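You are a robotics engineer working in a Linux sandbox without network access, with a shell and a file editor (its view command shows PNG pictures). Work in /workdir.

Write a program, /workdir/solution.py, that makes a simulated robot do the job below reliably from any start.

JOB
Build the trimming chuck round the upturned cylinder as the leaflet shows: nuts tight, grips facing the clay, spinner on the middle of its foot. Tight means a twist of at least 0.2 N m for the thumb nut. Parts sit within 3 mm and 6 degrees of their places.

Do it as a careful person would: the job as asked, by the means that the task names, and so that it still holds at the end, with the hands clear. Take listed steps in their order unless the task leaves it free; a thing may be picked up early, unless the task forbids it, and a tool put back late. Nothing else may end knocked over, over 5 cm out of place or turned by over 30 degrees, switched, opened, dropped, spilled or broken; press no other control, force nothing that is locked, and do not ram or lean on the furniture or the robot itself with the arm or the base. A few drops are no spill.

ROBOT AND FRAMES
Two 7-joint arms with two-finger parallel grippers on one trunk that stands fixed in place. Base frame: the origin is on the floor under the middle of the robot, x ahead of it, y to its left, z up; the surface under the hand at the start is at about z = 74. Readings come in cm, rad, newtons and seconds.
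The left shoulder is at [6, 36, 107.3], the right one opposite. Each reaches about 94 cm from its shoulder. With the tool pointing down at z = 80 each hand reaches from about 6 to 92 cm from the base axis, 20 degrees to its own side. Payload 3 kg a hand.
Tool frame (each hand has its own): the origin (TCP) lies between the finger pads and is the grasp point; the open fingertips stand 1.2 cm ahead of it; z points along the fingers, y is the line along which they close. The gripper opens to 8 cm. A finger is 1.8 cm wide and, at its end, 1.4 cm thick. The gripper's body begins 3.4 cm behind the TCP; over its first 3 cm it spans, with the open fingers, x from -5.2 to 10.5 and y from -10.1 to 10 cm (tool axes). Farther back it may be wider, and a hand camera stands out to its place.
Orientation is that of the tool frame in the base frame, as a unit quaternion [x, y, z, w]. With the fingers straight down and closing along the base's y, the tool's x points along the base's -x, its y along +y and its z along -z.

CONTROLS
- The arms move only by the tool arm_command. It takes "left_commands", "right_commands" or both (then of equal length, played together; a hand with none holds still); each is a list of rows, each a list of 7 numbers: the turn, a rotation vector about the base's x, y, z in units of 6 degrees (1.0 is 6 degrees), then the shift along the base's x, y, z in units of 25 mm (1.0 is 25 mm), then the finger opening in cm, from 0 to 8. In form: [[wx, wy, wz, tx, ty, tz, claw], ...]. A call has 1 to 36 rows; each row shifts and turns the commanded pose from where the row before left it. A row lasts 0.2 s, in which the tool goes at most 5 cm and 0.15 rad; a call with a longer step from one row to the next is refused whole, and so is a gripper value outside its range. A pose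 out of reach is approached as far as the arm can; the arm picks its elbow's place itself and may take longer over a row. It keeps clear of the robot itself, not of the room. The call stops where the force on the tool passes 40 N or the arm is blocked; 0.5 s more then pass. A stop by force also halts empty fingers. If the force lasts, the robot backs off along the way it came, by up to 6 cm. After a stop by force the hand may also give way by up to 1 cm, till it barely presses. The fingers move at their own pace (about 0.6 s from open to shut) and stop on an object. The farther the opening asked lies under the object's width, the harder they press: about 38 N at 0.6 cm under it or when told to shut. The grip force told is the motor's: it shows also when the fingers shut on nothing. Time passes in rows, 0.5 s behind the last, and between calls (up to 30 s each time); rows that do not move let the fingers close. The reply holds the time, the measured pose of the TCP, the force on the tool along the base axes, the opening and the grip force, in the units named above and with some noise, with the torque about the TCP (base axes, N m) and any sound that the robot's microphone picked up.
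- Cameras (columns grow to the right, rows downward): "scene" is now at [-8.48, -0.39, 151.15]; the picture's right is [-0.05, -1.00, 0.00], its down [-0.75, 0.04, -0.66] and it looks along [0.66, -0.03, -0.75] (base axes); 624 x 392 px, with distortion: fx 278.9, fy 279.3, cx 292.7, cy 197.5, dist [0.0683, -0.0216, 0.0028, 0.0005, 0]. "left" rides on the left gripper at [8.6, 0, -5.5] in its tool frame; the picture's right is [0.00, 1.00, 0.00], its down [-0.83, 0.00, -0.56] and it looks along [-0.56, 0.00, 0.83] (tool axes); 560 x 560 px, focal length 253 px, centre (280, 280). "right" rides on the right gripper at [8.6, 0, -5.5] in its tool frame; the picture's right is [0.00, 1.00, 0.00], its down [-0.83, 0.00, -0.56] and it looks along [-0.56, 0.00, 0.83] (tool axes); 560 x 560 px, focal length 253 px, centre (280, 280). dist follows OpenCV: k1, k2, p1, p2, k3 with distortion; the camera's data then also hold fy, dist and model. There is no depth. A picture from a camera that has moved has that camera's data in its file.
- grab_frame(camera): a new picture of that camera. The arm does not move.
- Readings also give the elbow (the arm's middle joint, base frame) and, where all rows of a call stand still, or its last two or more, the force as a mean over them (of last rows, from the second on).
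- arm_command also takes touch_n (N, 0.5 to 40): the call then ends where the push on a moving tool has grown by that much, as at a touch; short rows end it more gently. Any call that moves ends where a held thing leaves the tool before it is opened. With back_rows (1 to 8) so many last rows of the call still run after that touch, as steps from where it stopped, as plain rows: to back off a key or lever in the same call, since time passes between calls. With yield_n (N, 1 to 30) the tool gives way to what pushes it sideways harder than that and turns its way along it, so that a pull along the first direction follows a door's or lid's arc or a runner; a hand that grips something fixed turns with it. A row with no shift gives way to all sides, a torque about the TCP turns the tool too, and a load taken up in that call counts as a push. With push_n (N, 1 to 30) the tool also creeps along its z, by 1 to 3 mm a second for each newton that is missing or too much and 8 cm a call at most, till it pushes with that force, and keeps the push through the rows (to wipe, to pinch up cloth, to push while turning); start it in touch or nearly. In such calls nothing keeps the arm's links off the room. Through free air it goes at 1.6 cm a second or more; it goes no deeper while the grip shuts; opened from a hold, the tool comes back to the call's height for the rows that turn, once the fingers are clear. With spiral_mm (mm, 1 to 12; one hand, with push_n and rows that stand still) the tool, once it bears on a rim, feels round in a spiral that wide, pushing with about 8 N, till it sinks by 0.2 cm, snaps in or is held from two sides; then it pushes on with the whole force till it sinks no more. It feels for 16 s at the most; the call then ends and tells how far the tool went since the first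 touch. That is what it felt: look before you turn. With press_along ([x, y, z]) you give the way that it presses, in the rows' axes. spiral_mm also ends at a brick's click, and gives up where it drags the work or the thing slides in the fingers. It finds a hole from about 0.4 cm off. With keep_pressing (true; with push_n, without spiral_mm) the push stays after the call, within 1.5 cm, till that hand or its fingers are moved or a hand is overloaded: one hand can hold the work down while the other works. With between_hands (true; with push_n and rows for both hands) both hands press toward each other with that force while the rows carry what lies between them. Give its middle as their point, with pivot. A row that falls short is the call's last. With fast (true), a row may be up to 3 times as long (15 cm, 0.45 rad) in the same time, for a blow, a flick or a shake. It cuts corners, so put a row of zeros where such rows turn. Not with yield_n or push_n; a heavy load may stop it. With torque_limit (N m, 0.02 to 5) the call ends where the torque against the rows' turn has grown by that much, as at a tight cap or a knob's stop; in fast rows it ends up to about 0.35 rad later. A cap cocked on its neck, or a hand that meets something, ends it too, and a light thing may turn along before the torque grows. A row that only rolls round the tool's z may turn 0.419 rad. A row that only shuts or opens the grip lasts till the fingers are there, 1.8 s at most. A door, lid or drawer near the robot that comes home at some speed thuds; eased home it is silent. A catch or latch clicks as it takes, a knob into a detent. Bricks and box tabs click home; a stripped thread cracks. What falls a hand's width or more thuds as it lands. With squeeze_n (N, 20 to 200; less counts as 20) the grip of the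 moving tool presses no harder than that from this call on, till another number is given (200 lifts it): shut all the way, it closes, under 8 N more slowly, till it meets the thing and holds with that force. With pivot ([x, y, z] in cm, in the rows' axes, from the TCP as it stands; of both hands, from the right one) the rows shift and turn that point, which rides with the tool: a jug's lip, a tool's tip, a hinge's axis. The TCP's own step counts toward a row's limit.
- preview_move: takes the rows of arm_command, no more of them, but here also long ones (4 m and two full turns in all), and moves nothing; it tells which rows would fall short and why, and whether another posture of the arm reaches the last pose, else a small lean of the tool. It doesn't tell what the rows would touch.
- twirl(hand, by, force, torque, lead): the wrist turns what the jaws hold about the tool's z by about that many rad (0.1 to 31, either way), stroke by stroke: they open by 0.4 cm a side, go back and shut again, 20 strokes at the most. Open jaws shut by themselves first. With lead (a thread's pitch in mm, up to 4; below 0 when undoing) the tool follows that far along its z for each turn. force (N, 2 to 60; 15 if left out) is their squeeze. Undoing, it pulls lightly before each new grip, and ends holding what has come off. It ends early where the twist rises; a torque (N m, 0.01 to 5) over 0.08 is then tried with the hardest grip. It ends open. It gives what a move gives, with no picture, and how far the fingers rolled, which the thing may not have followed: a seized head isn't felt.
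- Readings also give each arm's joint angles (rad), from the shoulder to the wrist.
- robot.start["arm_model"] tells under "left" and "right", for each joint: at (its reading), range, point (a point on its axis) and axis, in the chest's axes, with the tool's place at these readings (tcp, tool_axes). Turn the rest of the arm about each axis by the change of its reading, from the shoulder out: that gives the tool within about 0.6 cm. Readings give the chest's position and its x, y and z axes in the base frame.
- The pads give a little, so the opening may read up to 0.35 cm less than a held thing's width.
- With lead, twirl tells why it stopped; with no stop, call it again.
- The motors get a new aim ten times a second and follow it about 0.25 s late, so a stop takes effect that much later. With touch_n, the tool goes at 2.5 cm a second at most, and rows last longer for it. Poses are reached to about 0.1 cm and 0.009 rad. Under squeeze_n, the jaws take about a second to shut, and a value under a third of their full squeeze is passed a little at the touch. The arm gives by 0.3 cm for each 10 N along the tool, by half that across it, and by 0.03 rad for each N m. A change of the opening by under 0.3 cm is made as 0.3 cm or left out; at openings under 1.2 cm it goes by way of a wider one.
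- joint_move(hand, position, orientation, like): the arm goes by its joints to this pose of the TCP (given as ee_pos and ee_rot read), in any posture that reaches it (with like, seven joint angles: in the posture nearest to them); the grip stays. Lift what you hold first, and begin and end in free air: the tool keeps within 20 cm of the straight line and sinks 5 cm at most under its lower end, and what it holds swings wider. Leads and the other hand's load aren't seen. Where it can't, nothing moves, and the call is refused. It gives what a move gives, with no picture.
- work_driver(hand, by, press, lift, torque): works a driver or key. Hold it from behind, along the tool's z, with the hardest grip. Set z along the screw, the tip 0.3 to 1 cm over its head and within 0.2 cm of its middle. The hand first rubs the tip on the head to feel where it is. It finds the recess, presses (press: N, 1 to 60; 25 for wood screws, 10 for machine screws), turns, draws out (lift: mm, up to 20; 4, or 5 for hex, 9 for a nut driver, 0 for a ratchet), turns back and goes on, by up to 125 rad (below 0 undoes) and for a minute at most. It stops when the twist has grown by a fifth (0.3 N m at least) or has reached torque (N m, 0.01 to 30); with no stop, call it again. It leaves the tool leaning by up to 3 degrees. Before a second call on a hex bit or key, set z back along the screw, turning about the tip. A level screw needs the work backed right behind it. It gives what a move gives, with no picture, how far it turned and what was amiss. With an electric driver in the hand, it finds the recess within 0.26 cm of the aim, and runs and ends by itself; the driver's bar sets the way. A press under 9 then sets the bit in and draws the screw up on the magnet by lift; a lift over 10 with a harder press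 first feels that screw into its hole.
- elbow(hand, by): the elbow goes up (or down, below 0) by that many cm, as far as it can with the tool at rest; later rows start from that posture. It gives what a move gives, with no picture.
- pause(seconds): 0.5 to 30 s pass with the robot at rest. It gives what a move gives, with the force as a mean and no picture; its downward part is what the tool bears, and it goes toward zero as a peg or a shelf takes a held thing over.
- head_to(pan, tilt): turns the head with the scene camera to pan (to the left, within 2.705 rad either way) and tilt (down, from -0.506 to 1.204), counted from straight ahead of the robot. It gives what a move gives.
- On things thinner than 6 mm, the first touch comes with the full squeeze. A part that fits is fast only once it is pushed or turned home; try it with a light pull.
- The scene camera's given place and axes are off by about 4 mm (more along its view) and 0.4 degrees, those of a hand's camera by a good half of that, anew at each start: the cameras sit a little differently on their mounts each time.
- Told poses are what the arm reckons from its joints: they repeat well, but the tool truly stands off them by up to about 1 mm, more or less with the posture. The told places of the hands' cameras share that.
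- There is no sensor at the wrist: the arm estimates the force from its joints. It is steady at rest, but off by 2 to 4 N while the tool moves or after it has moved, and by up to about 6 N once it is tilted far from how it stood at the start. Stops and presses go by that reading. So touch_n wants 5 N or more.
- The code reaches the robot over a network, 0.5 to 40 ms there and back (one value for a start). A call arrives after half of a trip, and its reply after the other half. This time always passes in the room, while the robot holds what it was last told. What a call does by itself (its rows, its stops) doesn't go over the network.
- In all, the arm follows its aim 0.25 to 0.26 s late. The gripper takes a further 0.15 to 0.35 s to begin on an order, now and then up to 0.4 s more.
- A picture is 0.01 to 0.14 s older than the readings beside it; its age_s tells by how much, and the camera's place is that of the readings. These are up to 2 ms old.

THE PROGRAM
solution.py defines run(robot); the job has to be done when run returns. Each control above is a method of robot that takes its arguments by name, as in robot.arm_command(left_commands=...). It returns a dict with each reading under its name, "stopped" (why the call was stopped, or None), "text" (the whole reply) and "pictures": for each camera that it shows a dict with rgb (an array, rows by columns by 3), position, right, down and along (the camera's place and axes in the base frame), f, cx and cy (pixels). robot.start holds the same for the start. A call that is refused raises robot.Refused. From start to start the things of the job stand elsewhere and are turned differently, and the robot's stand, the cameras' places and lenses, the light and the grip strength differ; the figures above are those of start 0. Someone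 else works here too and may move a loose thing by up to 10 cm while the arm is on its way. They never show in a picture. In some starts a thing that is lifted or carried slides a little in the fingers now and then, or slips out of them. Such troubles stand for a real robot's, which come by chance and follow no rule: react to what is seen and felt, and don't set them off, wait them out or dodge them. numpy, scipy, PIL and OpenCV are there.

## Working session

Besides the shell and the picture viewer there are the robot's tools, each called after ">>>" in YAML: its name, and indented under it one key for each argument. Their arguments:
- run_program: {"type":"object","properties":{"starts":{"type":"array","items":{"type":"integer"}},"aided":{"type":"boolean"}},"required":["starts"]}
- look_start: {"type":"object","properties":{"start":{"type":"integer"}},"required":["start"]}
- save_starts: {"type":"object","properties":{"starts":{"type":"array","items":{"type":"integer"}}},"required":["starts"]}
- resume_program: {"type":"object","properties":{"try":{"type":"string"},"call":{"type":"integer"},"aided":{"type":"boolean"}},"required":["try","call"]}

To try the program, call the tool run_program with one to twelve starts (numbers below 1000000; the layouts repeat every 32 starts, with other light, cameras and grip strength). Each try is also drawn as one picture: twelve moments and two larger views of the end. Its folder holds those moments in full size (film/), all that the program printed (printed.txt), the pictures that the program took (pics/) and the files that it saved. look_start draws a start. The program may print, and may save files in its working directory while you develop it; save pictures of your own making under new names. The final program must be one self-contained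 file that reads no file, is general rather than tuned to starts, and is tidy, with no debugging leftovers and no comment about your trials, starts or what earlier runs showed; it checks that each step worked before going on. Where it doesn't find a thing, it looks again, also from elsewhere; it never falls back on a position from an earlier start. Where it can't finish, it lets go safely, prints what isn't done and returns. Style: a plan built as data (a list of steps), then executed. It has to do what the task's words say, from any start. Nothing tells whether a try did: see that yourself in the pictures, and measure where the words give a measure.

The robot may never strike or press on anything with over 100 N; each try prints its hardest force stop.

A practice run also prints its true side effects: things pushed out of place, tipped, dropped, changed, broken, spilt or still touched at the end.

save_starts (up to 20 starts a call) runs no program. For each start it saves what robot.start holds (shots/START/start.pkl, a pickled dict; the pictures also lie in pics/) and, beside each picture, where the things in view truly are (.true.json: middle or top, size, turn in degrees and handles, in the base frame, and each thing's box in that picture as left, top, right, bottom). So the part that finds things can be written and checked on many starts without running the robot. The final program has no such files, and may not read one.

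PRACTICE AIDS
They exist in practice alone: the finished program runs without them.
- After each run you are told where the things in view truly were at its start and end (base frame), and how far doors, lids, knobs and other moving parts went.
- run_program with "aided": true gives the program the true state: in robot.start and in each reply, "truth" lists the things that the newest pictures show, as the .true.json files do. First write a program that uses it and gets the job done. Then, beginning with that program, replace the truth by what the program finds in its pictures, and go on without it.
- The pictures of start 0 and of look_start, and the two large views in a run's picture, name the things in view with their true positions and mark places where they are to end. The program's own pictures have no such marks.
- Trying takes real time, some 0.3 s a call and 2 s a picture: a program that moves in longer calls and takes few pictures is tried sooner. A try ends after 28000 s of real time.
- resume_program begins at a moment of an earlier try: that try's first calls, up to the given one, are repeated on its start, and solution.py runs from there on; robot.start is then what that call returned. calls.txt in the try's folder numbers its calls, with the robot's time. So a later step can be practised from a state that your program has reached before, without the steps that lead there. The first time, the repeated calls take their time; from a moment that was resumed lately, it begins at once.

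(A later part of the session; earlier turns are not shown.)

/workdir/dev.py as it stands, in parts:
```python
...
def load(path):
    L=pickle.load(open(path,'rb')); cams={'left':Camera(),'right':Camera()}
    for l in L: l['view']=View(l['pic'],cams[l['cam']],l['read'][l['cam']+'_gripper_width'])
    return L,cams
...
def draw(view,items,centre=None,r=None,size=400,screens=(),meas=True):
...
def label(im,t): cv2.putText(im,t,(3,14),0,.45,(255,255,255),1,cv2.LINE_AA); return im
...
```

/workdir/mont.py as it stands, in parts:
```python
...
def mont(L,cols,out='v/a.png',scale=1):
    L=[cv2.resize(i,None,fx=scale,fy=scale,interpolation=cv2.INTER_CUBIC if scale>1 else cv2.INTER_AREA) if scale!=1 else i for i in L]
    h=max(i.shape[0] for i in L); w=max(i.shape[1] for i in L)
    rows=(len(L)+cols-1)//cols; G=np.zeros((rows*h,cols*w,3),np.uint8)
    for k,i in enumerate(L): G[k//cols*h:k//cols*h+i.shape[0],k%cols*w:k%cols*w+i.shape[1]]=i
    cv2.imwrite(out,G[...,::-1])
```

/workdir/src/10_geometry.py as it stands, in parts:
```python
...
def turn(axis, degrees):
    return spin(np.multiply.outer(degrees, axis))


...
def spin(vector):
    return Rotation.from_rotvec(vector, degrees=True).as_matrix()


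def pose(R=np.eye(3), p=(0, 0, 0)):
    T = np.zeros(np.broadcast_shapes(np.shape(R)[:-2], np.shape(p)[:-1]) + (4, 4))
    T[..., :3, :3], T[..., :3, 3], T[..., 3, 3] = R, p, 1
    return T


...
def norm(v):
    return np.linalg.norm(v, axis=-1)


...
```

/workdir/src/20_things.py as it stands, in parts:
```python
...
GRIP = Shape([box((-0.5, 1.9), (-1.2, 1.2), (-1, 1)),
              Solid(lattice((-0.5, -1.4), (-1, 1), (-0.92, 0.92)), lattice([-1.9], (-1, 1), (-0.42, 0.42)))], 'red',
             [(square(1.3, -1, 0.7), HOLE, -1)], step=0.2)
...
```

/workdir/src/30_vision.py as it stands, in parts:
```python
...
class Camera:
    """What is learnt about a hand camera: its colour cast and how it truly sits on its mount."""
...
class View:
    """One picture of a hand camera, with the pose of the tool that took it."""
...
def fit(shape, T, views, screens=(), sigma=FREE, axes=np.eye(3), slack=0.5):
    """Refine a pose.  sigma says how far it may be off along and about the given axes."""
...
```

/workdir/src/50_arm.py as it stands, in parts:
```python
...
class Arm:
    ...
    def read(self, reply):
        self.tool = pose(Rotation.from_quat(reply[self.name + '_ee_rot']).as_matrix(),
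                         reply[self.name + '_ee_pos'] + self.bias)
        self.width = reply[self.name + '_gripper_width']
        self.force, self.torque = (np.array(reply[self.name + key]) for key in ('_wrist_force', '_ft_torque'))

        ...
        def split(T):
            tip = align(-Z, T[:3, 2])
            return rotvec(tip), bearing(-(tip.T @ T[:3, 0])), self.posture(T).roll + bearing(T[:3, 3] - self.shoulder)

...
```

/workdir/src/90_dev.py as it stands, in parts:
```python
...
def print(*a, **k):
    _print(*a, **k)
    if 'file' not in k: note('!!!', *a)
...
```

```bash
cd /workdir; cat > lg.sh <<'E'
#!/bin/bash
# lg.sh run pattern_from [n]
grep -v ' stroke ' runs/$1/log.txt | sed 's/; the commanded pose is now the measured one//; s/| true //; s/  */ /g; s/\[ /[/g' | awk -v p="$2" -v n=${3:-40} 'index($0,p){f=1} f&&c++<n' | cut -c1-170
E
chmod +x lg.sh; ./lg.sh 018_start6 '===== mount cushion' 60
```

```text
[570s c314 p56] ===== mount cushion 0 
[579s c316 p57] follow cushion 0.63 0.02 0.38 cushion err [0.05 0.08 -0. ] yaw 1/36.0 tilt 0/0
[579s c316 p57] move cushion left True 2.1 lean 0 0 open 7.56 
[588s c318 p58] follow cushion 0.45 0.07 1.14 cushion err [0.06 0.02 -0.03] yaw -0/36.0 tilt 0/0
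[598s c325 p58] gripped 5.41 [-1. -2.2 0.9] 
[604s c328 p59] load 0.54 0.23 [-0.2 -0.01 0.21] [0.7 -1.87 0.15] cushion err [-0.03 -0.14 -0.34] yaw 77/114.0 tilt 2/1
[604s c328 p59] plate 0.85 0.08 0.12 
[609s c332 p59] touch 0.32 [-1.2 -1.4 1.5] [-0.02 -0.07] 
[614s c337 p60] plate 0.88 0.04 0.04 
[614s c337 p60] home cushion 0.52 [0.09 0.1 0. ] [-0.23 0.04 0.65] cushion err [0. 0.03 -0.06] yaw 78/114.0 tilt 0/0
[614s c337 p60] ===== mount rod 0 
[618s c339 p61] follow rod -0.22 0.0 0.02 rod err [-0.2 0.21 0.01] yaw 0/-90.0 tilt 0/0
[618s c339 p61] !!! mount rod: the rod is not where it was 
[633s c345 p63] follow rod -0.13 0.02 0.06 rod err [-0.2 0.2 -0.02] yaw 0/-90.0 tilt 0/0
[633s c345 p63] !!! mount rod: the rod is not where it was 
[652s c351 p65] follow rod 0.25 1.79 36.32 slider err [8.14 -2.73 -0.75] yaw 117/-118.0 tilt 88/0
[655s c353 p66] follow rod 0.04 0.29 3.65 slider err [8.24 -2.57 -0.52] yaw 120/-118.0 tilt 86/0
[655s c353 p66] !!! mount rod: the rod is not where it was 
[673s c359 p68] follow rod 0.0 2.3 87.06 cushion err [1.92 3.43 0.08] yaw 71/114.0 tilt 90/0
[673s c359 p68] !!! mount rod: the rod is not where it was 
[690s c365 p70] follow rod 0.08 1.33 26.66 slider err [4.37 -3.58 -0.44] yaw 89/-118.0 tilt 95/0
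[690s c365 p70] !!! mount rod: the rod is not where it was 
[707s c371 p72] follow rod 0.28 2.27 92.41 cushion err [2.57 -2.52 0.08] yaw 118/114.0 tilt 90/0
[707s c371 p72] !!! mount rod: the rod cannot be taken 
[718s c375 p73] follow rod 0.27 0.26 9.03 cushion err [2.32 -2.55 0.08] yaw 127/114.0 tilt 90/0
[718s c375 p73] !!! mount rod: the way is blocked 
[743s c379 p74] follow rod 0.23 0.1 0.35 cushion err [2.23 -2.61 0.08] yaw 178/114.0 tilt 90/0
[743s c379 p74] !!! mount rod: the way is blocked 
[767s c383 p75] follow rod 0.25 0.04 0.39 cushion err [2.27 -2.62 0.08] yaw 121/114.0 tilt 90/0
[767s c383 p75] !!! mount rod: the way is blocked 
[793s c387 p76] follow rod 0.23 2.55 92.85 cushion err [1.43 -2.73 2.48] yaw 62/114.0 tilt 0/0
[794s c389 p77] follow rod 0.18 0.11 1.04 cushion err [1.5 -2.65 2.48] yaw 61/114.0 tilt 0/0
[794s c389 p77] move rod left True 0.6 lean 0 0 open 3.0 
[796s c391 p78] follow rod 0.09 2.58 93.41 cushion err [2.43 -2.5 0.07] yaw 123/114.0 tilt 90/0
[796s c391 p78] !!! mount rod: the rod is not where it was 
[816s c397 p80] follow rod 0.75 1.52 75.72 slider err [0.55 1.78 0.08] yaw 28/123.0 tilt 108/0
[816s c397 p80] move rod left False 13.8 lean 16 False open 4.88 
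[820s c399 p81] follow rod 0.78 2.09 39.83 slider err [0.73 0.16 -1.23] yaw 40/123.0 tilt 77/0
[820s c399 p81] !!! mount rod: the rod cannot be taken 
[826s c403 p82] follow rod -1 1.12 15.87 slider err [0.62 0.81 -0.32] yaw 33/123.0 tilt 90/0
[826s c403 p82] !!! mount rod: the rod is not where it was 
[844s c409 p84] follow rod 1.52 1.63 71.78 slider err [0.38 1.31 -0.32] yaw 33/123.0 tilt 90/0
[844s c409 p84] !!! mount rod: the rod cannot be taken 
[851s c413 p85] follow rod 1.42 0.08 0.12 slider err [0.37 1.23 -0.32] yaw 33/123.0 tilt 90/0
[851s c413 p85] !!! mount rod: the way is blocked 
[851s c413 p85] !!! Stopped: too many attempts. Not done: mount rod, mount rod, mount rod, mount cylinder, mount grip, mount grip, mount grip, mount spinner 
[862s c414 p85] !!! t 862 calls 414 pics 85 real 1447 cpu 226 elbow -37.29 
```

```bash
cd /workdir; grep -h -B3 'STOP.*left the tool' runs/018*/log.txt | cut -c1-130 | sed 's/  */ /g'; grep -h 'lag\|strokes' runs/018*/log.txt | cut -c1-60 | tr '\n' ';'
```

```text
[162s c86 p25] move slider left True 1.2 lean 0 0 open 4.4 
[164s c88 p26] follow slider 0.58 0.03 0.13 | true slider err [-0.04 -0.09 0.04] yaw -47/-47.0 tilt 0/0
[173s c95 p26] gripped 2.55 [-0.7 -0.8 -0.1] 
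[176s c97 p26] STOP stopped in row 4 (left hand): the held thing left the tool; the commanded pose is now the measured one 
--
[182s c103 p28] move slider left True 1.2 lean 0 0 open 4.4 
[183s c105 p29] follow slider 0.63 0.02 0.03 | true slider err [ 0.01 -0.09 0.04] yaw -48/-48.0 tilt 0/0
[194s c112 p29] gripped 2.55 [ 0.1 0. -0.3] 
[195s c113 p29] STOP stopped in row 6 (left hand): the held thing left the tool; the commanded pose is now the measured one 
--
[93s c42 p18] follow slider 0.61 0.04 0.34 | true slider err [ 0.04 -0.04 -0.11] yaw 0/0.0 tilt 0/0
[102s c49 p18] gripped 2.57 [-0.8 -3. -0.2] 
[106s c51 p18] SOUND heard thud 
[106s c51 p18] STOP stopped in row 7 (left hand): the held thing left the tool; the commanded pose is now the measured one 
--
[227s c138 p37] follow nut 0.92 0.02 0.54 | true nut err [0.01 0.05 0.03] yaw 2/-88.0 tilt 0/0
[236s c145 p37] gripped 2.44 [-1.5 -1.7 0.8] 
[240s c147 p37] SOUND heard thud 
[240s c147 p37] STOP stopped in row 5 (left hand): the held thing left the tool; the commanded pose is now the measured one 
--
[200s c104 p28] move slider left True 1.4 lean 0 0 open 4.4 
[202s c106 p29] follow slider 0.63 0.03 0.11 | true slider err [ 0.02 0.01 -0.01] yaw 151/152.0 tilt 0/0
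[211s c113 p29] gripped 2.59 [ 0.8 0.2 -0.1] 
[214s c115 p29] STOP stopped in row 3 (left hand): the held thing left the tool; the commanded pose is now the measured one 
--
[2388s c1247 p183] !!! mount grip: the grip does not go in 
[2388s c1247 p183] !!! Stopped: too many attempts. Not done: mount grip, mount spinner 
[2391s c1249 p183] set down 0 [38.96 3.99 75.96] 
[2397s c1253 p183] STOP stopped in row 4 (left hand): the held thing left the tool; the commanded pose is now the measured one 
[268s c159 p37] strokes left 0 180 ;[460s c224 p39] strokes left 0 48 ;[477s c238 p41] lag 24 ;[268s c160 p37] strokes left 0 180 ;[462s c226 p39] strokes left 0 24 ;[478s c238 p41] lag 23 ;[298s c177 p39] strokes left 0 180 ;[495s c243 p41] strokes left 0 36 ;[512s c257 p43] lag 23 ;[272s c162 p40] strokes left 0 180 ;[465s c228 p42] strokes left 0 36 ;[482s c242 p44] lag 23 ;[294s c187 p42] strokes left 0 180 ;[479s c249 p44] strokes left 0 36 ;[495s c262 p46] lag 22 ;[323s c211 p48] strokes left 0 180 ;[524s c277 p50] strokes left 0 36 ;[540s c291 p52] lag 23 ;[388s c222 p48] strokes left 0 180 ;[584s c288 p50] strokes left 0 36 ;[600s c301 p52] lag 23 ;[317s c190 p43] strokes left 0 180 ;[504s c256 p45] strokes left 0 36 ;[520s c270 p47] lag 23 ;
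```

```bash
cd /workdir; cat >> dev.py <<'E'
def pics(run):
    """views of a dev run by number, with cameras calibrated as in the run"""
    L={}; cams={'left':Camera(),'right':Camera()}
    with open(f'runs/{run}/pics.pkl','rb') as f:
        while True:
            try: d=pickle.load(f)
            except EOFError: break
            L[d['n']]=d
    for l in open(f'runs/{run}/log.txt'):
        w=l.replace('[',' ').replace(']',' ').split()
        if len(w)>10 and w[3]=='mount' and w[4] in cams: v=np.array(w[5:11],float); cams[w[4]].mount=pose(spin(v[3:]),v[:3])
    for n in range(1,9): View(L[n]['pic'],cams[L[n]['cam']],8)
    def view(n): 
        v=View(L[n]['pic'],cams[L[n]['cam']],L[n]['width']); v.truth=L[n]['truth']; return v
    view.count=len(L)
    return view
E
for r in 2 3 4 7 9 13; do grep -m3 -n 'follow rod' runs/018_start$r/log.txt | cut -c1-110; done
cat > u1.py <<'E'
exec(open('dev.py').read())
ims=[]
for run,n in [('018_start6',61),('018_start6',63),('018_start2',None),('018_start3',None),('018_start7',None),('018_start13',None)]:
    if n is None: n=int([l for l in open(f'runs/{run}/log.txt') if 'follow rod' in l][0].split()[2][1:-1])
    v=pics(run)(n); t=min([t for t in v.truth if 'rod' in t['name']],key=lambda t:norm(np.array(t['centre'])-v.tool[:3,3]))
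    ims.append(label(draw(v,[],t['centre'],5,400),f'{run} {n}'))
mont(ims,3)
E
cat mont.py; rm -f v/a.png; python3 u1.py
```

```text
146:[743s c383 p65] follow rod 0.39 0.04 0.53 | true rod err [ 0.02  0.   -0.01] yaw -1/-90.0 tilt 0/0
148:[745s c385 p66] follow rod 0.45 0.02 0.05 | true rod err [ 0.03  0.02 -0.01] yaw -1/-90.0 tilt 0/0
156:[774s c406 p69] follow rod 0.03 0.0 0.03 | true rod err [-0.02 -0.04  0.02] yaw -0/-90.0 tilt 0/0
108:[560s c288 p53] follow rod -0.1 0.01 0.03 | true rod err [-0.25  0.02 -0.01] yaw 0/-90.0 tilt 0/0
110:[574s c294 p55] follow rod -0.19 0.01 0.05 | true rod err [-0.28  0.02 -0.  ] yaw 0/-90.0 tilt 0/0
112:[590s c300 p57] follow rod -0.13 0.01 0.06 | true rod err [-0.24  0.02 -0.03] yaw 0/-90.0 tilt 0/0
115:[575s c311 p56] follow rod 0.59 0.04 0.09 | true rod err [ 0.07 -0.03 -0.03] yaw -0/-90.0 tilt 0/0
117:[578s c313 p57] follow rod 0.31 0.01 0.03 | true rod err [ 0.07 -0.02 -0.03] yaw -0/-90.0 tilt 0/0
128:[615s c340 p61] follow rod 0.57 0.05 0.09 | true rod err [ 0.06 -0.02 -0.03] yaw -0/-90.0 tilt 0/0
138:[703s c357 p64] follow rod 0.01 0.01 0.06 | true rod err [-0.01 -0.1   0.09] yaw 0/-90.0 tilt 1/0
140:[714s c363 p66] follow rod -0.02 0.01 0.03 | true rod err [ 0.01 -0.11  0.08] yaw 0/-90.0 tilt 1/0
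142:[724s c369 p68] follow rod -0.0 0.26 0.79 | true rod err [-0.01 -0.1   0.09] yaw 0/-90.0 tilt 1/0
165:[731s c403 p77] follow rod 0.43 0.03 0.08 | true rod err [ 0.03  0.12 -0.  ] yaw -1/-91.0 tilt 0/0
167:[733s c405 p78] follow rod 0.35 0.03 0.31 | true rod err [ 0.01  0.13 -0.01] yaw -0/-91.0 tilt 0/0
178:[770s c432 p82] follow rod 0.2 0.01 0.07 | true rod err [ 0.06  0.1  -0.01] yaw -1/-91.0 tilt 0/0
130:[696s c357 p71] follow rod 0.04 0.03 0.06 | true rod err [-0.11  0.18 -0.01] yaw -0/-90.0 tilt 0/0
132:[714s c363 p73] follow rod 0.29 1.73 16.52 | true cushion err [ 1.03  1.58 -0.06] yaw 72/69.0 tilt 90/2
134:[737s c367 p74] follow rod 0.23 1.69 0.04 | true cushion err [ 2.7   1.85 -0.06] yaw 72/69.0 tilt 90/2
import cv2,numpy as np
def mont(L,cols,out='v/a.png',scale=1):
    L=[cv2.resize(i,None,fx=scale,fy=scale,interpolation=cv2.INTER_CUBIC if scale>1 else cv2.INTER_AREA) if scale!=1 else i for i in L]
    h=max(i.shape[0] for i in L); w=max(i.shape[1] for i in L)
    rows=(len(L)+cols-1)//cols; G=np.zeros((rows*h,cols*w,3),np.uint8)
    for k,i in enumerate(L): G[k//cols*h:k//cols*h+i.shape[0],k%cols*w:k%cols*w+i.shape[1]]=i
    cv2.imwrite(out,G[...,::-1])
```

View /workdir/v/a.png

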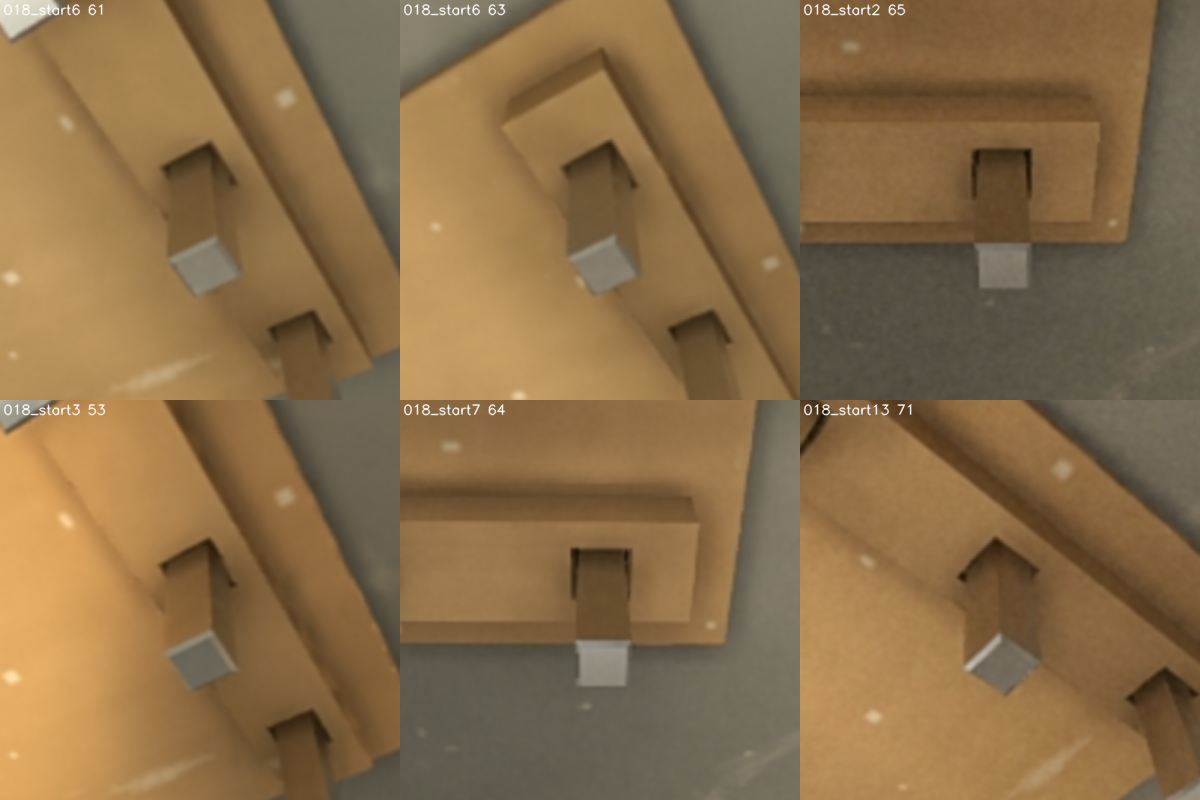

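```bash
cd /workdir; ./lg.sh 018_start2 '===== mount cushion' 130 | grep -v 'plate [0-9]'
```

```text
[598s c306 p50] ===== mount cushion 0 
[609s c309 p51] follow cushion 0.7 0.09 0.14 cushion err [-0.01 0.12 0. ] yaw -0/-10.0 tilt 0/0
[609s c309 p51] move cushion right True 2.3 lean 0 0 open 7.56 
[615s c311 p52] follow cushion 0.62 0.01 0.72 cushion err [-0.02 0.13 -0. ] yaw -1/-10.0 tilt 0/0
[624s c318 p52] gripped 5.36 [2.8 -0.6 1. ] 
[630s c321 p53] load 0.61 0.38 [-0.27 0. 0.19] [-0.02 0.62 -0. ] cushion err [0.17 0.05 -0.18] yaw -8/-17.0 tilt 1/0
[635s c325 p53] touch 0.33 [2.6 -0.1 1.1] [-0.01 -0.02] 
[640s c330 p54] home cushion 0.51 [-0.21 0.01 0.02] [-0.35 0.87 -0.54] cushion err [0.04 0.04 -0.12] yaw -9/-17.0 tilt 1/2
[645s c332 p55] home cushion 0.53 [-0.22 -0.01 0.02] [0.02 0.95 3.37] cushion err [0.04 0.03 -0.12] yaw -5/-17.0 tilt 1/2
[645s c332 p55] follow cushion 0.46 0.03 4.35 cushion err [0.02 0.03 -0.1 ] yaw -1/-17.0 tilt 0/2
[653s c334 p56] follow cushion 0.64 0.03 1.5 cushion err [0.05 0.02 -0.09] yaw 1/-17.0 tilt 0/2
[653s c334 p56] move cushion right True 4.2 lean 0 0 open 7.56 
[661s c336 p57] follow cushion 0.59 0.02 0.76 cushion err [0.04 0.03 -0.09] yaw 2/-17.0 tilt 0/2
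[670s c343 p57] gripped 5.39 [2.8 0.8 0.1] 
[673s c346 p58] load 0.55 0.41 [-0.33 -0. 0.17] [-1.17 -0.9 -0.1 ] cushion err [0.16 0.3 -0.32] yaw 7/-11.0 tilt 2/2
[678s c350 p58] touch 0.31 [2.6 1. 0.6] [-0.03 -0.02] 
[683s c355 p59] home cushion 0.58 [-0.17 -0.16 0. ] [-0.48 1.16 -0.6 ] plate err [-0.12 -0.1 0.06] yaw 6/-98.0 tilt 1/0
[687s c357 p60] home cushion 0.55 [-0.21 -0.14 0.03] [-1.63 0.49 0.11] cushion err [0.04 0.11 -0.12] yaw 7/-12.0 tilt 2/2
[687s c357 p60] follow cushion 0.49 0.06 7.65 cushion err [0.01 0.06 -0.12] yaw -1/-12.0 tilt 0/2
[696s c359 p61] follow cushion 0.59 0.03 3.84 cushion err [0.02 0.08 -0.11] yaw 10/-12.0 tilt 0/2
[696s c359 p61] move cushion right True 3.3 lean 0 0 open 7.56 
[707s c361 p62] follow cushion 0.49 0.01 1.2 cushion err [0.03 0.07 -0.11] yaw 9/-12.0 tilt 0/2
[717s c368 p62] gripped 5.42 [3.5 -0.4 0.9] 
[724s c371 p63] load 0.55 0.55 [-0.21 -0. 0.03] [-0.27 0.48 0.01] cushion err [-0.14 0.06 -0.25] yaw 126/105.0 tilt 0/2
[729s c375 p63] touch 0.35 [1.2 -1.2 -0.6] [-0.02 -0.03] 
[733s c380 p64] home cushion 0.62 [0.18 -0.03 0.02] [-0.35 -0.42 -0.36] cushion err [0.09 0.11 -0.14] yaw 126/106.0 tilt 1/1
[733s c380 p64] ===== mount rod 0 
[743s c383 p65] follow rod 0.39 0.04 0.53 rod err [0.02 0. -0.01] yaw -1/-90.0 tilt 0/0
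[743s c383 p65] move rod left True 0.5 lean 0 0 open 3.0 
[745s c385 p66] follow rod 0.45 0.02 0.05 rod err [0.03 0.02 -0.01] yaw -1/-90.0 tilt 0/0
[754s c392 p66] gripped 1.18 [-0.3 -1.7 -0.4] 
[759s c395 p67] load 0.68 0.55 [0.02 0.01 0.03] [0.08 -2.06 0.03] rod err [0.11 -0.02 -0.1 ] yaw -9/-98.0 tilt 2/0
[766s c399 p67] touch 0.21 [0.4 -0.3 -0.6] [0.05 -0.02] 
[771s c404 p68] home rod 0.45 [-0.03 -0.01 0. ] [-0.04 0.06 0.25] rod err [0.12 -0.04 -0.03] yaw -9/-99.0 tilt 0/0
[771s c404 p68] ===== mount rod 120 
[774s c406 p69] follow rod 0.03 0.0 0.03 rod err [-0.02 -0.04 0.02] yaw -0/-90.0 tilt 0/0
[774s c406 p69] !!! mount rod: the rod is not where it was 
[784s c412 p71] follow rod 0.52 0.49 1.89 rod err [-0.15 0.05 0.05] yaw -1/-90.0 tilt 0/0
[784s c412 p71] move rod left True 0.4 lean 0 0 open 3.0 
[785s c414 p72] follow rod 0.43 0.15 0.23 rod err [0. 0.01 0.02] yaw -1/-90.0 tilt 0/0
[793s c420 p72] gripped 1.18 [-0.8 -1.2 -0.8] 
[797s c423 p73] load 0.55 0.55 [-0.04 0.02 0.01] [-0.17 -0.46 0.02] rod err [0.04 0.04 0.04] yaw 21/-69.0 tilt 0/0
[802s c427 p73] touch 1.55 [0.9 -0.2 -2.5] [0.06 0.04] 
[804s c429 p74] load 0.55 0.55 [-0.01 -0. 0. ] [-0.01 -0.05 0.01] rod err [0.04 0.07 -0.03] yaw 21/-69.0 tilt 0/0
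[811s c433 p74] touch 0.03 [-0.6 1.5 0.4] [-0. 0.04] 
[816s c438 p75] home rod 0.66 [-0.13 -0. -0.01] [0.17 0.06 -0.3 ] rod err [-0.1 0.02 -0.04] yaw 21/-69.0 tilt 0/0
[816s c438 p75] ===== mount rod -120 
[819s c440 p76] follow rod 0.45 0.05 0.26 rod err [-0.01 0.01 0. ] yaw -0/-90.0 tilt 0/0
[819s c440 p76] move rod left True 0.9 lean 0 0 open 3.0 
[820s c442 p77] follow rod 0.63 0.06 0.27 rod err [-0.06 0.02 -0.02] yaw -1/-90.0 tilt 0/0
[830s c449 p77] gripped 1.18 [-1.2 -0.1 0.1] 
[837s c452 p78] load 0.6 0.5 [-0.1 0.01 0.02] [0.17 -2.3 0.05] rod err [-0.04 -0.09 -0.1 ] yaw -129/141.0 tilt 3/1
[842s c456 p78] touch 1.42 [-2.2 -1.4 -2. ] [-0.01 -0.03] 
[844s c458 p79] load 0.61 0.61 [-0. 0. -0.] [-0.05 0. 0.01] rod err [-0.03 -0.01 -0.12] yaw -129/142.0 tilt 0/2
[851s c462 p79] touch -0.1 [0.4 -3.6 1.8] [-0.03 -0.01] 
[856s c467 p80] home rod 0.53 [-0.01 0.02 0.01] [-0.14 0.18 0.81] rod err [-0.05 -0.02 -0.02] yaw -128/142.0 tilt 0/0
[856s c467 p80] ===== mount cylinder 0 
[864s c470 p81] follow cylinder 0.61 0.16 6.47 cylinder err [0.11 0.02 -0.03] yaw -1/-101.0 tilt 0/0
[864s c470 p81] move cylinder right True 0.5 lean 0 0 open 7.2 
[866s c472 p82] follow cylinder 0.53 0.04 1.63 cylinder err [0.13 0.04 -0.05] yaw -18/-101.0 tilt 0/0
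[876s c479 p82] gripped 5.34 [2.3 1.1 1.1] 
[881s c482 p83] load 0.52 0.52 [0.03 0.01 -0.01] [-0.08 0.29 -0.03] cylinder err [0.11 0.08 -0.04] yaw -9/-92.0 tilt 1/1
[886s c486 p83] touch -0.05 [2.8 -0.1 1.8] [0.03 -0.04] 
[892s c491 p84] home cylinder 0.58 [-0. -0.04 -0.01] [-0.01 -0.18 -0.74] cylinder err [0.04 0.09 0.01] yaw -9/-91.0 tilt 0/0
[892s c491 p84] ===== mount grip 0 
[895s c493 p85] follow grip 0.81 0.03 0.7 grip err [-0.02 0.01 -0. ] yaw 53/52.0 tilt 0/0
[895s c493 p85] move grip right True 1.4 lean 0 0 open 4.2 
[898s c495 p86] follow grip 0.6 0.02 0.48 grip err [-0.04 0.01 -0. ] yaw 52/52.0 tilt 0/0
[909s c502 p86] gripped 2.24 [2.6 -0.5 2.2] 
[914s c505 p87] load 0.63 0.29 [-0.39 -0. 0.27] [0.3 -1.58 0.32] grip err [0.35 0.01 -0.25] yaw -9/-8.0 tilt 2/0
[920s c509 p87] touch 1.07 [4.3 0.2 2. ] [0.02 0.03] 
[924s c510 p87] push 0.96 [2.8 0.7 3.1] 
[925s c512 p88] load 0.52 0.52 [-0. -0. 0.] [0.03 0.06 0.1 ] grip err [0.34 0.05 -0.31] yaw -9/-8.0 tilt 0/1
[932s c517 p88] touch 1.14 [1.6 0.4 1.2] [0.05 0.1 ] 
[936s c518 p88] push 0.45 [2.2 -0.9 -0.4] 
[955s c520 p88] spiral -0.25 [1.6 -0.8 9.4] [0.44 0.04] 
[960s c525 p89] home grip 0.53 [-0.03 0.08 -0.01] [0.13 0.05 0.15] grip err [-0.01 0.14 -0.04] yaw -8/-8.0 tilt 0/0
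[960s c525 p89] ===== mount grip 120 
[963s c527 p90] follow grip 0.8 0.04 0.65 grip err [0.03 0.07 0.08] yaw 156/155.0 tilt 0/0
[963s c527 p90] move grip right True 1.1 lean 0 0 open 4.2 
[970s c529 p91] follow grip 0.66 0.05 0.02 grip err [0.07 0.07 0.04] yaw 156/155.0 tilt 0/0
[980s c536 p91] gripped 2.24 [1.3 0.8 1.4] 
[985s c539 p92] load 0.58 0.44 [-0.33 -0.01 0.12] [-0.02 -1.56 0.33] grip err [-0.03 0.43 -0.3 ] yaw 111/112.0 tilt 2/0
[990s c542 p92] touch 1.17 [3. 1.4 1.4] [0.06 0.01] 
[994s c543 p92] push 1.14 [2.7 0.4 3.6] 
[995s c545 p93] load 0.64 0.54 [-0.15 0.03 0.11] [0.59 -1.1 0.41] grip err [-0.22 0.49 -0.42] yaw 111/112.0 tilt 1/2
[1002s c550 p93] touch 1.09 [1.9 0.3 2.2] [-0.01 0.01] 
[1006s c551 p93] push 1.09 [1.7 0.2 2.4] 
[1024s c553 p93] spiral 1.09 [3. 1.4 1.9] [-0.05 -0.12] 
[1025s c555 p94] load 0.67 0.67 [-0.02 0.01 0. ] [-0.06 -0.09 0.04] grip err [-0.21 0.51 -0.41] yaw 112/112.0 tilt 1/3
[1032s c560 p94] touch 1.09 [2.9 0.3 1.3] [0.07 0.02] 
[1036s c561 p94] push 1.1 [2. 1.2 2.7] 
[1054s c563 p94] spiral 1.08 [3.1 1.9 3.1] [-0.01 -0.19] 
[1056s c564 p94] !!! mount grip: the grip does not go in 
[1059s c566 p94] set down 3 [39.9 4.23 75.94] 
[1072s c574 p95] follow grip 0.57 0.55 1.61 grip err [0.03 0.05 -0. ] yaw 121/119.0 tilt 0/0
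[1072s c574 p95] move grip right True 0.6 lean 0 0 open 4.2 
[1074s c576 p96] follow grip 0.52 0.07 2.24 grip err [-0.03 0.07 -0.01] yaw 119/119.0 tilt 0/0
[1084s c583 p96] gripped 2.24 [2.7 -0.5 0.9] 
[1088s c586 p97] load 0.56 0.22 [-0.42 0. 0.36] [0.41 -1.56 0.26] grip err [-0.12 0.41 -0.33] yaw 112/112.0 tilt 2/0
[1095s c591 p97] touch 1.16 [2.5 0.1 2.3] [0.05 -0. ] 
[1099s c592 p97] push 1.09 [2.7 0.5 0.8] 
[1100s c594 p98] load 0.63 0.63 [0. -0. -0.] [0.08 -0. -0.01] grip err [-0.07 0.37 -0.27] yaw 112/112.0 tilt 0/2
[1107s c599 p98] touch 1.19 [2.1 1.4 0.6] [0.01 0.04] 
```

```bash
cd /workdir; cat > u2.py <<'E'
import re,glob,sys,numpy as np
for f in sorted(sum([glob.glob(f'runs/{a}*/log.txt') for a in sys.argv[1:]],[])):
    out=[]; fresh=False
    for l in open(f):
        if 'gripped' in l: fresh=True
        if '] load' in l and fresh and 'true' in l:
            fresh=False
            v=[np.array(x.split(),float) for x in re.findall(r'\[([-\d. ]+)\]',l)]
            out.append(f"{l.split('true ')[1][:3]} {v[0][2]+v[2][2]:+.2f}/{l.split('/')[-1].strip()}")
    print(f.split('/')[1],' '.join(out))
E
python3 u2.py 014 018
```

```text
014_start15 sli -0.03/1 sli +0.04/0 sli -0.02/0 nut +0.09/0 nut +0.00/1
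014_start6 sli -0.22/0 sli -0.01/0 sli +0.03/0 nut -0.01/0 nut +0.03/1
018_start10 sli -0.19/0 sli -0.09/1 sli -0.11/0 nut +0.14/0 nut +0.03/0
018_start13 sli -0.10/1 sli -0.07/0 sli +0.03/0 nut -0.17/1 nut +0.00/1 nut +0.06/1 cus +0.10/1 cus -0.11/4
018_start2 sli +0.05/0 sli -0.09/1 sli +0.07/0 nut -0.02/1 nut -0.12/0 nut -0.04/1 cus +0.01/0 cus -0.15/2 cus -0.22/2 rod -0.07/0 rod +0.05/0 rod -0.08/1 cyl -0.05/1 gri +0.02/0 gri -0.18/0 gri +0.03/0 gri -0.03/2 gri -0.08/1 spi -0.05/0
018_start3 sli -0.22/1 sli -0.19/0 sli -0.20/1 nut -0.02/0 nut -0.17/0 nut -0.25/0 cus -0.33/1 rod +0.04/0
018_start4 sli +0.04/0 sli -0.05/0 sli +0.00/0 nut -0.05/0 nut -0.06/1 nut -0.02/0 cus +0.01/1 rod -0.02/0 rod -0.01/0 rod -0.10/0 cyl +0.04/1 gri +0.03/1 gri +0.01/0 gri +0.27/1 spi -0.04/1
018_start6 sli -0.11/1 sli -0.21/1 sli -0.08/0 nut -0.05/1 nut +0.03/0 nut +0.00/1 cus -0.13/1
018_start7 sli -0.28/1 sli -0.36/1 sli -0.12/0 nut +0.14/0 nut +0.06/1 nut -0.19/1 cus -0.04/1
018_start9 sli +0.02/1 sli -0.09/0 sli +0.03/0 nut +0.10/0 nut -0.15/1 nut -0.07/0 cus -0.07/1 cus -0.14/4 cus -0.09/6 cus -0.18/3 rod +0.07/0 rod -0.02/0 rod +0.03/0 cyl -0.05/0 gri +0.13/0 gri +0.21/5 gri -0.51/179 gri +0.00/179 gri -0.03/180 gri -0.10/179 gri -0.05/180 gri -0.11/179 gri -0.02/180 gri -0.01/180 gri -0.10/180 gri +0.01/180 gri -0.04/179 gri +0.04/179 gri -0.06/180
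```

```bash
cd /workdir; for s in 3 6 7 13; do echo == $s; grep -B2 -A5 -m1 '\(slider\|nut\|cushion\) is not where' runs/018_start$s/log.txt | sed 's/| true //; s/  */ /g; s/\[ /[/g' | cut -c1-150; done; grep -B2 -A12 'met something' runs/018_start13/log.txt | sed 's/| true //; s/  */ /g; s/\[ /[/g' | cut -c1-150
```

```text
== 3
[168s c88 p26] move slider left True 4.8 lean 8 9 open 4.4 
[170s c90 p27] follow slider 0.06 0.19 1.74 slider err [4.42 -5.22 -0.01] yaw 108/106.0 tilt 0/0
[170s c90 p27] !!! mount slider: the slider is not where it was 
[179s c96 p29] follow slider 0.65 0.07 0.15 slider err [-0.01 0.06 -0.01] yaw 106/106.0 tilt 0/0
[179s c96 p29] move slider left True 1.7 lean 0 0 open 4.4 
[180s c98 p30] follow slider 0.58 0.21 0.84 slider err [-0. -0.02 -0.2 ] yaw 106/106.0 tilt 1/0
[190s c105 p30] gripped 2.57 [-1.8 0.3 -1.9] 
[197s c108 p31] load 0.81 0.81 [0.04 -0.02 0.02] [0.36 -0.19 -0.32] slider err [0.06 0.12 -0.22] yaw -116/-116.0 tilt 1/1
== 6
[216s c128 p33] move nut left True 0.9 lean 0 0 open 4.3 
[218s c130 p34] follow nut 0.19 0.0 0.37 nut err [5.31 0.32 0.04] yaw 25/-88.0 tilt 0/0
[218s c130 p34] !!! mount nut: the nut is not where it was 
[225s c136 p36] follow nut 0.99 0.07 0.88 nut err [0.04 0.05 0.04] yaw 2/-88.0 tilt 0/0
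[225s c136 p36] move nut left True 0.9 lean 0 0 open 4.3 
[227s c138 p37] follow nut 0.92 0.02 0.54 nut err [0.01 0.05 0.03] yaw 2/-88.0 tilt 0/0
[236s c145 p37] gripped 2.44 [-1.5 -1.7 0.8] 
[240s c147 p37] SOUND heard thud 
== 7
[610s c303 p53] move nut left True 1.1 lean 0 0 open 4.3 
[611s c305 p54] follow nut 0.19 0.0 0.06 nut err [-0.05 7.85 0.04] yaw -23/64.0 tilt 0/0
[611s c305 p54] !!! mount nut: the nut is not where it was 
[618s c311 p56] follow nut 1.04 0.07 4.96 nut err [0.09 0.08 0.04] yaw 10/64.0 tilt 0/0
[618s c311 p56] move nut left True 1.3 lean 0 0 open 4.3 
[624s c313 p57] follow nut 0.69 0.19 1.68 nut err [0.01 0.02 -0.13] yaw 8/64.0 tilt 1/0
[632s c318 p57] gripped 2.47 [-0.5 -1. 1.1] 
[639s c321 p58] load 1.2 1.2 [0.03 0.02 -0.01] [0.12 -0.36 -0.27] nut err [-0. 0.03 -0.18] yaw -123/-68.0 tilt 0/1
== 13
[524s c268 p46] ===== mount cushion 0 
[534s c270 p47] follow cushion -0.87 3.32 90.03 rod err [-20.09 39.51 -3.4 ] yaw -2/-90.0 tilt 0/0
[534s c270 p47] !!! mount cushion: the cushion is not where it was 
[583s c298 p60] follow cushion 0.42 0.38 0.35 cushion err [-0.22 0.1 0.05] yaw 3/-52.0 tilt 0/0
[583s c298 p60] move cushion left True 2.1 lean 0 0 open 7.56 
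[590s c300 p61] follow cushion 0.31 0.08 3.97 cushion err [-0.18 0.04 0.04] yaw -1/-52.0 tilt 0/0
[600s c307 p61] gripped 5.35 [-2.4 1.2 -0.2] 
[605s c310 p62] load 0.56 0.17 [-0.27 0.05 0.46] [0.02 -1.96 -0.03] cushion err [0.17 0.07 -0.36] yaw -6/-57.0 tilt 2/1
[627s c323 p65] move cushion left True 4.7 lean 0 0 open 7.56 
[634s c325 p66] follow cushion 0.49 0.03 2.39 cushion err [-0.02 0.01 -0.14] yaw -1/-57.0 tilt 0/2
[639s c329 p66] !!! mount cushion: the fingers met something by the cushion 
[649s c333 p67] follow cushion 0.45 0.02 3.08 cushion err [-0.01 -0.01 -0.15] yaw 2/-57.0 tilt 0/2
[649s c333 p67] move cushion left True 5.1 lean 8 8 open 7.56 
[662s c335 p68] follow cushion 0.5 0.02 1.13 cushion err [-0.01 0. -0.14] yaw 3/-57.0 tilt 0/2
[672s c342 p68] gripped 5.43 [-0.3 1.3 1.2] 
[683s c346 p69] load 0.61 0.38 [-0.22 0.03 0.13] [-3.05 -0.52 0.4 ] cushion err [-0.31 -0.05 -0.24] yaw 129/69.0 tilt 3/4
[683s c346 p69] plate 1.08 0.07 0.04 
[688s c350 p69] touch 0.3 [-0.6 0.6 0.9] [-0.06 -0.02] 
[693s c355 p70] plate 0.98 0.04 0.03 
[693s c355 p70] home cushion 0.69 [0.18 -0.02 0.01] [-0.08 -0.61 -1.23] plate err [0.09 -0.01 0.03] yaw 127/-97.0 tilt 1/0
[693s c355 p70] ===== mount rod 0 
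[696s c357 p71] follow rod 0.04 0.03 0.06 rod err [-0.11 0.18 -0.01] yaw -0/-90.0 tilt 0/0
[696s c357 p71] !!! mount rod: the rod is not where it was 
```

```bash
cd /workdir; ./lg.sh 018_start9 '===== mount cylinder' 75 | grep -v 'plate [0-9]' | cut -c1-140; ./lg.sh 018_start10 '===== mount nut -120' 8
```

```text
[833s c482 p90] ===== mount cylinder 0 
[840s c485 p91] follow cylinder 0.62 0.07 3.12 cylinder err [0.08 -0.06 -0.13] yaw 2/-27.0 tilt 11/11
[840s c485 p91] move cylinder left True 1.2 lean 8 3 open 7.2 
[847s c488 p92] follow cylinder 0.54 0.12 3.62 cylinder err [0.13 0.04 -0.1 ] yaw 6/-27.0 tilt 12/11
[856s c495 p92] gripped 5.29 [1.5 -0.8 0.8] 
[861s c498 p93] load 0.51 0.51 [0. 0. 0.06] [0.24 0.2 0.01] cylinder err [0.07 0.07 -0.11] yaw -6/-38.0 tilt 0/0
[866s c502 p93] touch -0.0 [1.8 0.2 1.1] [-0.03 0.02] 
[871s c507 p94] home cylinder 0.56 [-0.12 0.06 -0.01] [-0.04 -0.05 -1.21] cylinder err [0.08 -0.01 -0.03] yaw -7/-39.0 tilt 0/0
[871s c507 p94] ===== mount grip 0 
[873s c509 p95] follow grip 0.59 0.64 2.39 grip err [0.38 -0.07 -0.43] yaw -51/-49.0 tilt 2/0
[873s c509 p95] move grip left True 5.5 lean 16 15 open 4.2 
[877s c511 p96] follow grip 0.45 0.62 1.82 grip err [-0.04 0.04 0.01] yaw -50/-49.0 tilt 0/0
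[877s c511 p96] move grip left True 4.9 lean 16 16 open 4.2 
[879s c513 p97] follow grip 0.41 0.38 2.64 grip err [0.15 -0.18 -0.22] yaw -52/-49.0 tilt 2/0
[879s c513 p97] move grip left True 6.1 lean 16 15 open 4.2 
[882s c515 p98] follow grip 0.42 0.37 1.79 grip err [-0. 0.04 0.02] yaw -52/-49.0 tilt 0/0
[882s c515 p98] move grip left True 5.2 lean 16 16 open 4.2 
[885s c517 p99] follow grip 0.43 0.03 0.23 grip err [0. 0.02 0.02] yaw -52/-49.0 tilt 0/0
[895s c524 p99] gripped 2.26 [0.6 -0.4 1. ] 
[900s c527 p100] load 0.62 0.21 [-0.41 0.02 0.38] [0.14 -1.56 -0.33] grip err [0.49 -0.03 -0.25] yaw -6/-6.0 tilt 1/0
[906s c532 p100] touch 1.16 [2.1 0.4 1.3] [0.09 -0. ] 
[911s c533 p100] push -0.2 [3.1 0.5 13.4] 
[917s c538 p101] home grip -1 [0. 0. 0.] [0. 0. 0.] grip err [0.13 -0.06 -0.06] yaw -6/-7.0 tilt 0/1
[920s c540 p102] home grip 0.75 [-0.05 0.02 -0.02] [-0.05 -0.25 -0.8 ] grip err [0.06 0.02 -0.08] yaw -7/-7.0 tilt 0/1
[920s c540 p102] ===== mount grip 120 
[928s c543 p103] follow grip 0.71 0.21 2.27 grip err [0.18 -0.04 -0.3 ] yaw 113/112.0 tilt 2/0
[928s c543 p103] move grip right False 5.9 lean 1 False open 5.6 
[931s c545 p104] follow grip 0.58 0.19 0.85 grip err [0.11 -0.03 -0.13] yaw 113/112.0 tilt 1/0
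[942s c552 p104] gripped 3.59 [-1.3 0.9 -1.1] 
[944s c553 p104] set down 0 [40. 4. 76.07] 
[958s c561 p105] follow grip 0.66 0.41 5.17 grip err [0.2 0.02 -0.38] yaw 122/120.0 tilt 5/0
[958s c561 p105] move grip left True 2.0 lean 1 5 open 4.2 
[962s c562 p105] STOP stopped in row 7 (right hand): the arm was blocked (forearm on something outside) 
[962s c562 p105] !!! mount grip: the right arm did not get there: stopped in row 7 (right hand): the arm was blocked (forearm on something o
[965s c565 p106] follow grip 0.67 0.07 0.35 grip err [0.14 0.05 -0.38] yaw 122/120.0 tilt 5/0
[965s c565 p106] move grip left True 2.0 lean 8 3 open 4.2 
[972s c568 p107] follow grip 0.54 0.19 6.27 grip err [0.08 -0.11 -0.32] yaw 120/120.0 tilt 1/0
[972s c568 p107] move grip left True 1.2 lean 0 0 open 4.2 
[974s c570 p108] follow grip 0.51 0.36 0.67 grip err [-0.02 0.03 -0. ] yaw 120/120.0 tilt 0/0
[974s c570 p108] move grip left True 0.6 lean 0 0 open 4.2 
[977s c572 p109] follow grip 0.52 0.26 1.49 grip err [0.07 -0.12 -0.19] yaw 120/120.0 tilt 2/0
[977s c572 p109] move grip left True 1.0 lean 0 1 open 4.2 
[979s c574 p110] follow grip 0.4 0.27 1.6 grip err [-0.03 0.05 -0.01] yaw 119/120.0 tilt 0/0
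[989s c581 p110] gripped 2.29 [1.3 -0.9 0.6] 
[994s c584 p111] load 0.53 0.25 [-0.14 -0.03 0.26] [0.02 4.29 -0.17] grip err [-0.05 -0.01 -0.05] yaw 114/114.0 tilt 4/5
[1001s c589 p111] touch 1.19 [1.7 -1.1 0.3] [0.01 -0.02] 
[1006s c590 p111] push -0.04 [-2.2 0.6 19.7] 
[1012s c595 p112] home grip 0.64 [-0. 0.03 0. ] [-0.01 0.22 -0.63] grip err [-0.01 0.06 -0.08] yaw 113/114.0 tilt 0/2
[1012s c595 p112] ===== mount grip -120 
[1019s c598 p113] follow grip 0.66 0.29 90.01 grip err [0.28 -0.07 -0.2 ] yaw 112/113.0 tilt 0/90
[1019s c598 p113] move grip right False 7.3 lean 24 False open 5.6 
[1022s c600 p114] follow grip 0.48 0.3 90.02 grip err [0.05 -0.08 -0. ] yaw 114/113.0 tilt 90/90
[1022s c600 p114] move grip right False 9.7 lean 24 False open 6.27 
[1032s c602 p115] follow grip 0.58 1.05 127.34 grip err [-0.84 0.25 0.45] yaw 24/113.0 tilt 13/90
[1032s c602 p115] move grip right False 7.1 lean 16 False open 4.2 
[1034s c604 p116] follow grip 0.44 1.09 127.16 grip err [0.08 -0.12 -0.01] yaw 113/113.0 tilt 90/90
[1034s c604 p116] move grip right False 9.7 lean 24 False open 6.27 
[1044s c606 p117] follow grip 0.43 0.02 0.79 grip err [0.09 -0.1 -0.01] yaw 114/113.0 tilt 90/90
[1055s c613 p117] gripped 3.77 [0.1 0.7 0.7] 
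[1057s c614 p117] set down 51 [40.42 4.72 75.9 ] 
[1074s c622 p118] follow grip 0.58 0.32 3.41 grip err [0.07 -0.12 -0. ] yaw 147/147.0 tilt 0/180
[1074s c622 p118] move grip left True 1.4 lean 0 0 open 4.2 
[1081s c625 p119] follow grip 0.43 0.42 0.69 grip err [0.21 -0.08 -0.39] yaw 147/147.0 tilt 1/180
[1081s c625 p119] move grip left True 1.6 lean 0 1 open 4.2 
[1083s c627 p120] follow grip 0.37 0.01 0.36 grip err [0.21 -0.08 -0.38] yaw 147/147.0 tilt 1/180
[1093s c634 p120] gripped 2.29 [1.9 0.1 0.7] 
[1099s c637 p121] load 0.65 0.32 [-0.28 0.01 0.19] [-0.25 5.19 0.16] grip err [0.31 0.45 -0.7 ] yaw -126/-126.0 tilt 5/179
[477s c238 p41] ===== mount nut -120 
[539s c266 p53] follow nut 1.04 0.24 2.7 nut err [-0.05 0.02 0.04] yaw 11/-8.0 tilt 0/0
[539s c266 p53] !!! mount nut: the way is blocked 
[587s c270 p54] follow nut 1.01 0.08 1.74 nut err [-0.08 -0.05 0.04] yaw 9/-8.0 tilt 0/0
[587s c270 p54] !!! mount nut: the way is blocked 
[634s c274 p55] follow nut 1.04 0.08 0.59 nut err [-0.1 0.02 0.04] yaw 9/-8.0 tilt 0/0
[634s c274 p55] !!! mount nut: the way is blocked 
[681s c278 p56] follow nut 1.08 0.01 2.15 nut err [-0.09 0.04 0.04] yaw 11/-8.0 tilt 0/0
```

```bash
cd /workdir; cat > u3.py <<'E'
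exec(open('dev.py').read())
import re
D=[]
for run in ['018_start%d'%s for s in (2,3,4,6,7,9,10,13)]:
    V=pics(run)
    for l in open(f'runs/{run}/log.txt'):
        w=l.split()
        if w[3] in('follow','home','load') and 'true' in l:
            n=int(w[2][1:-1]); v=V(n); name=l.split('true ')[1].split()[0]
            if w[3]!='load' and name!=w[4]: continue
            T=[t for t in v.truth if t['name'].endswith(name)]
            t=min(T,key=lambda t:norm(np.array(t['centre'])-v.tool[:3,3]-3*v.tool[:3,2]))
            v.maps={}; v.rgb=v.rgb.astype(np.float16)
            D.append(dict(run=run,n=n,what=w[3],name=name,t=t,view=v))
pickle.dump(D,open('/tmp/D.pkl','wb'))
from collections import Counter; print(Counter((d['what'],d['name']) for d in D))
E
python3 u3.py; ls -la /tmp/D.pkl
cat > u4.py <<'E'
exec(open('dev.py').read())
D=pickle.load(open('/tmp/D.pkl','rb'))
for d in D: d['view'].rgb=d['view'].rgb.astype(np.float32)
def tp(d): return pose(turn(Z,d['t']['yaw']+18*(d['name']=='nut')),d['t']['centre'])
if __name__=='__main__':
    G=[d for d in D if d['name']=='grip' and d['t']['tilt']<3]
    ims=[]
    for d in [d for d in G if d['what']=='follow'][1::5][:4]+[d for d in G if d['what']=='load'][::5][:2]:
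        T=fit(GRIP,tp(d),[d['view']],(),(1,1,.001,.01,.01,5))
        ims+=[label(draw(d['view'],[],T[:3,3],2.8,300),f"{d['run']} {d['n']}"),draw(d['view'],[(GRIP,T)],T[:3,3],2.8,300)]
    mont(ims,4)
E
rm v/a.png; python3 u4.py
```

```text
Counter({('follow', 'grip'): 86, ('follow', 'nut'): 76, ('follow', 'slider'): 66, ('follow', 'rod'): 64, ('load', 'grip'): 55, ('follow', 'cushion'): 35, ('load', 'nut'): 31, ('follow', 'spinner'): 29, ('load', 'slider'): 27, ('home', 'slider'): 24, ('home', 'nut'): 23, ('load', 'rod'): 16, ('follow', 'cylinder'): 14, ('load', 'cushion'): 13, ('home', 'cushion'): 12, ('home', 'rod'): 10, ('home', 'grip'): 9, ('load', 'cylinder'): 3, ('home', 'cylinder'): 3, ('load', 'spinner'): 2, ('home', 'spinner'): 2})
-rw-r--r-- 1 agent agent 1132402651 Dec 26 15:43 /tmp/D.pkl
```

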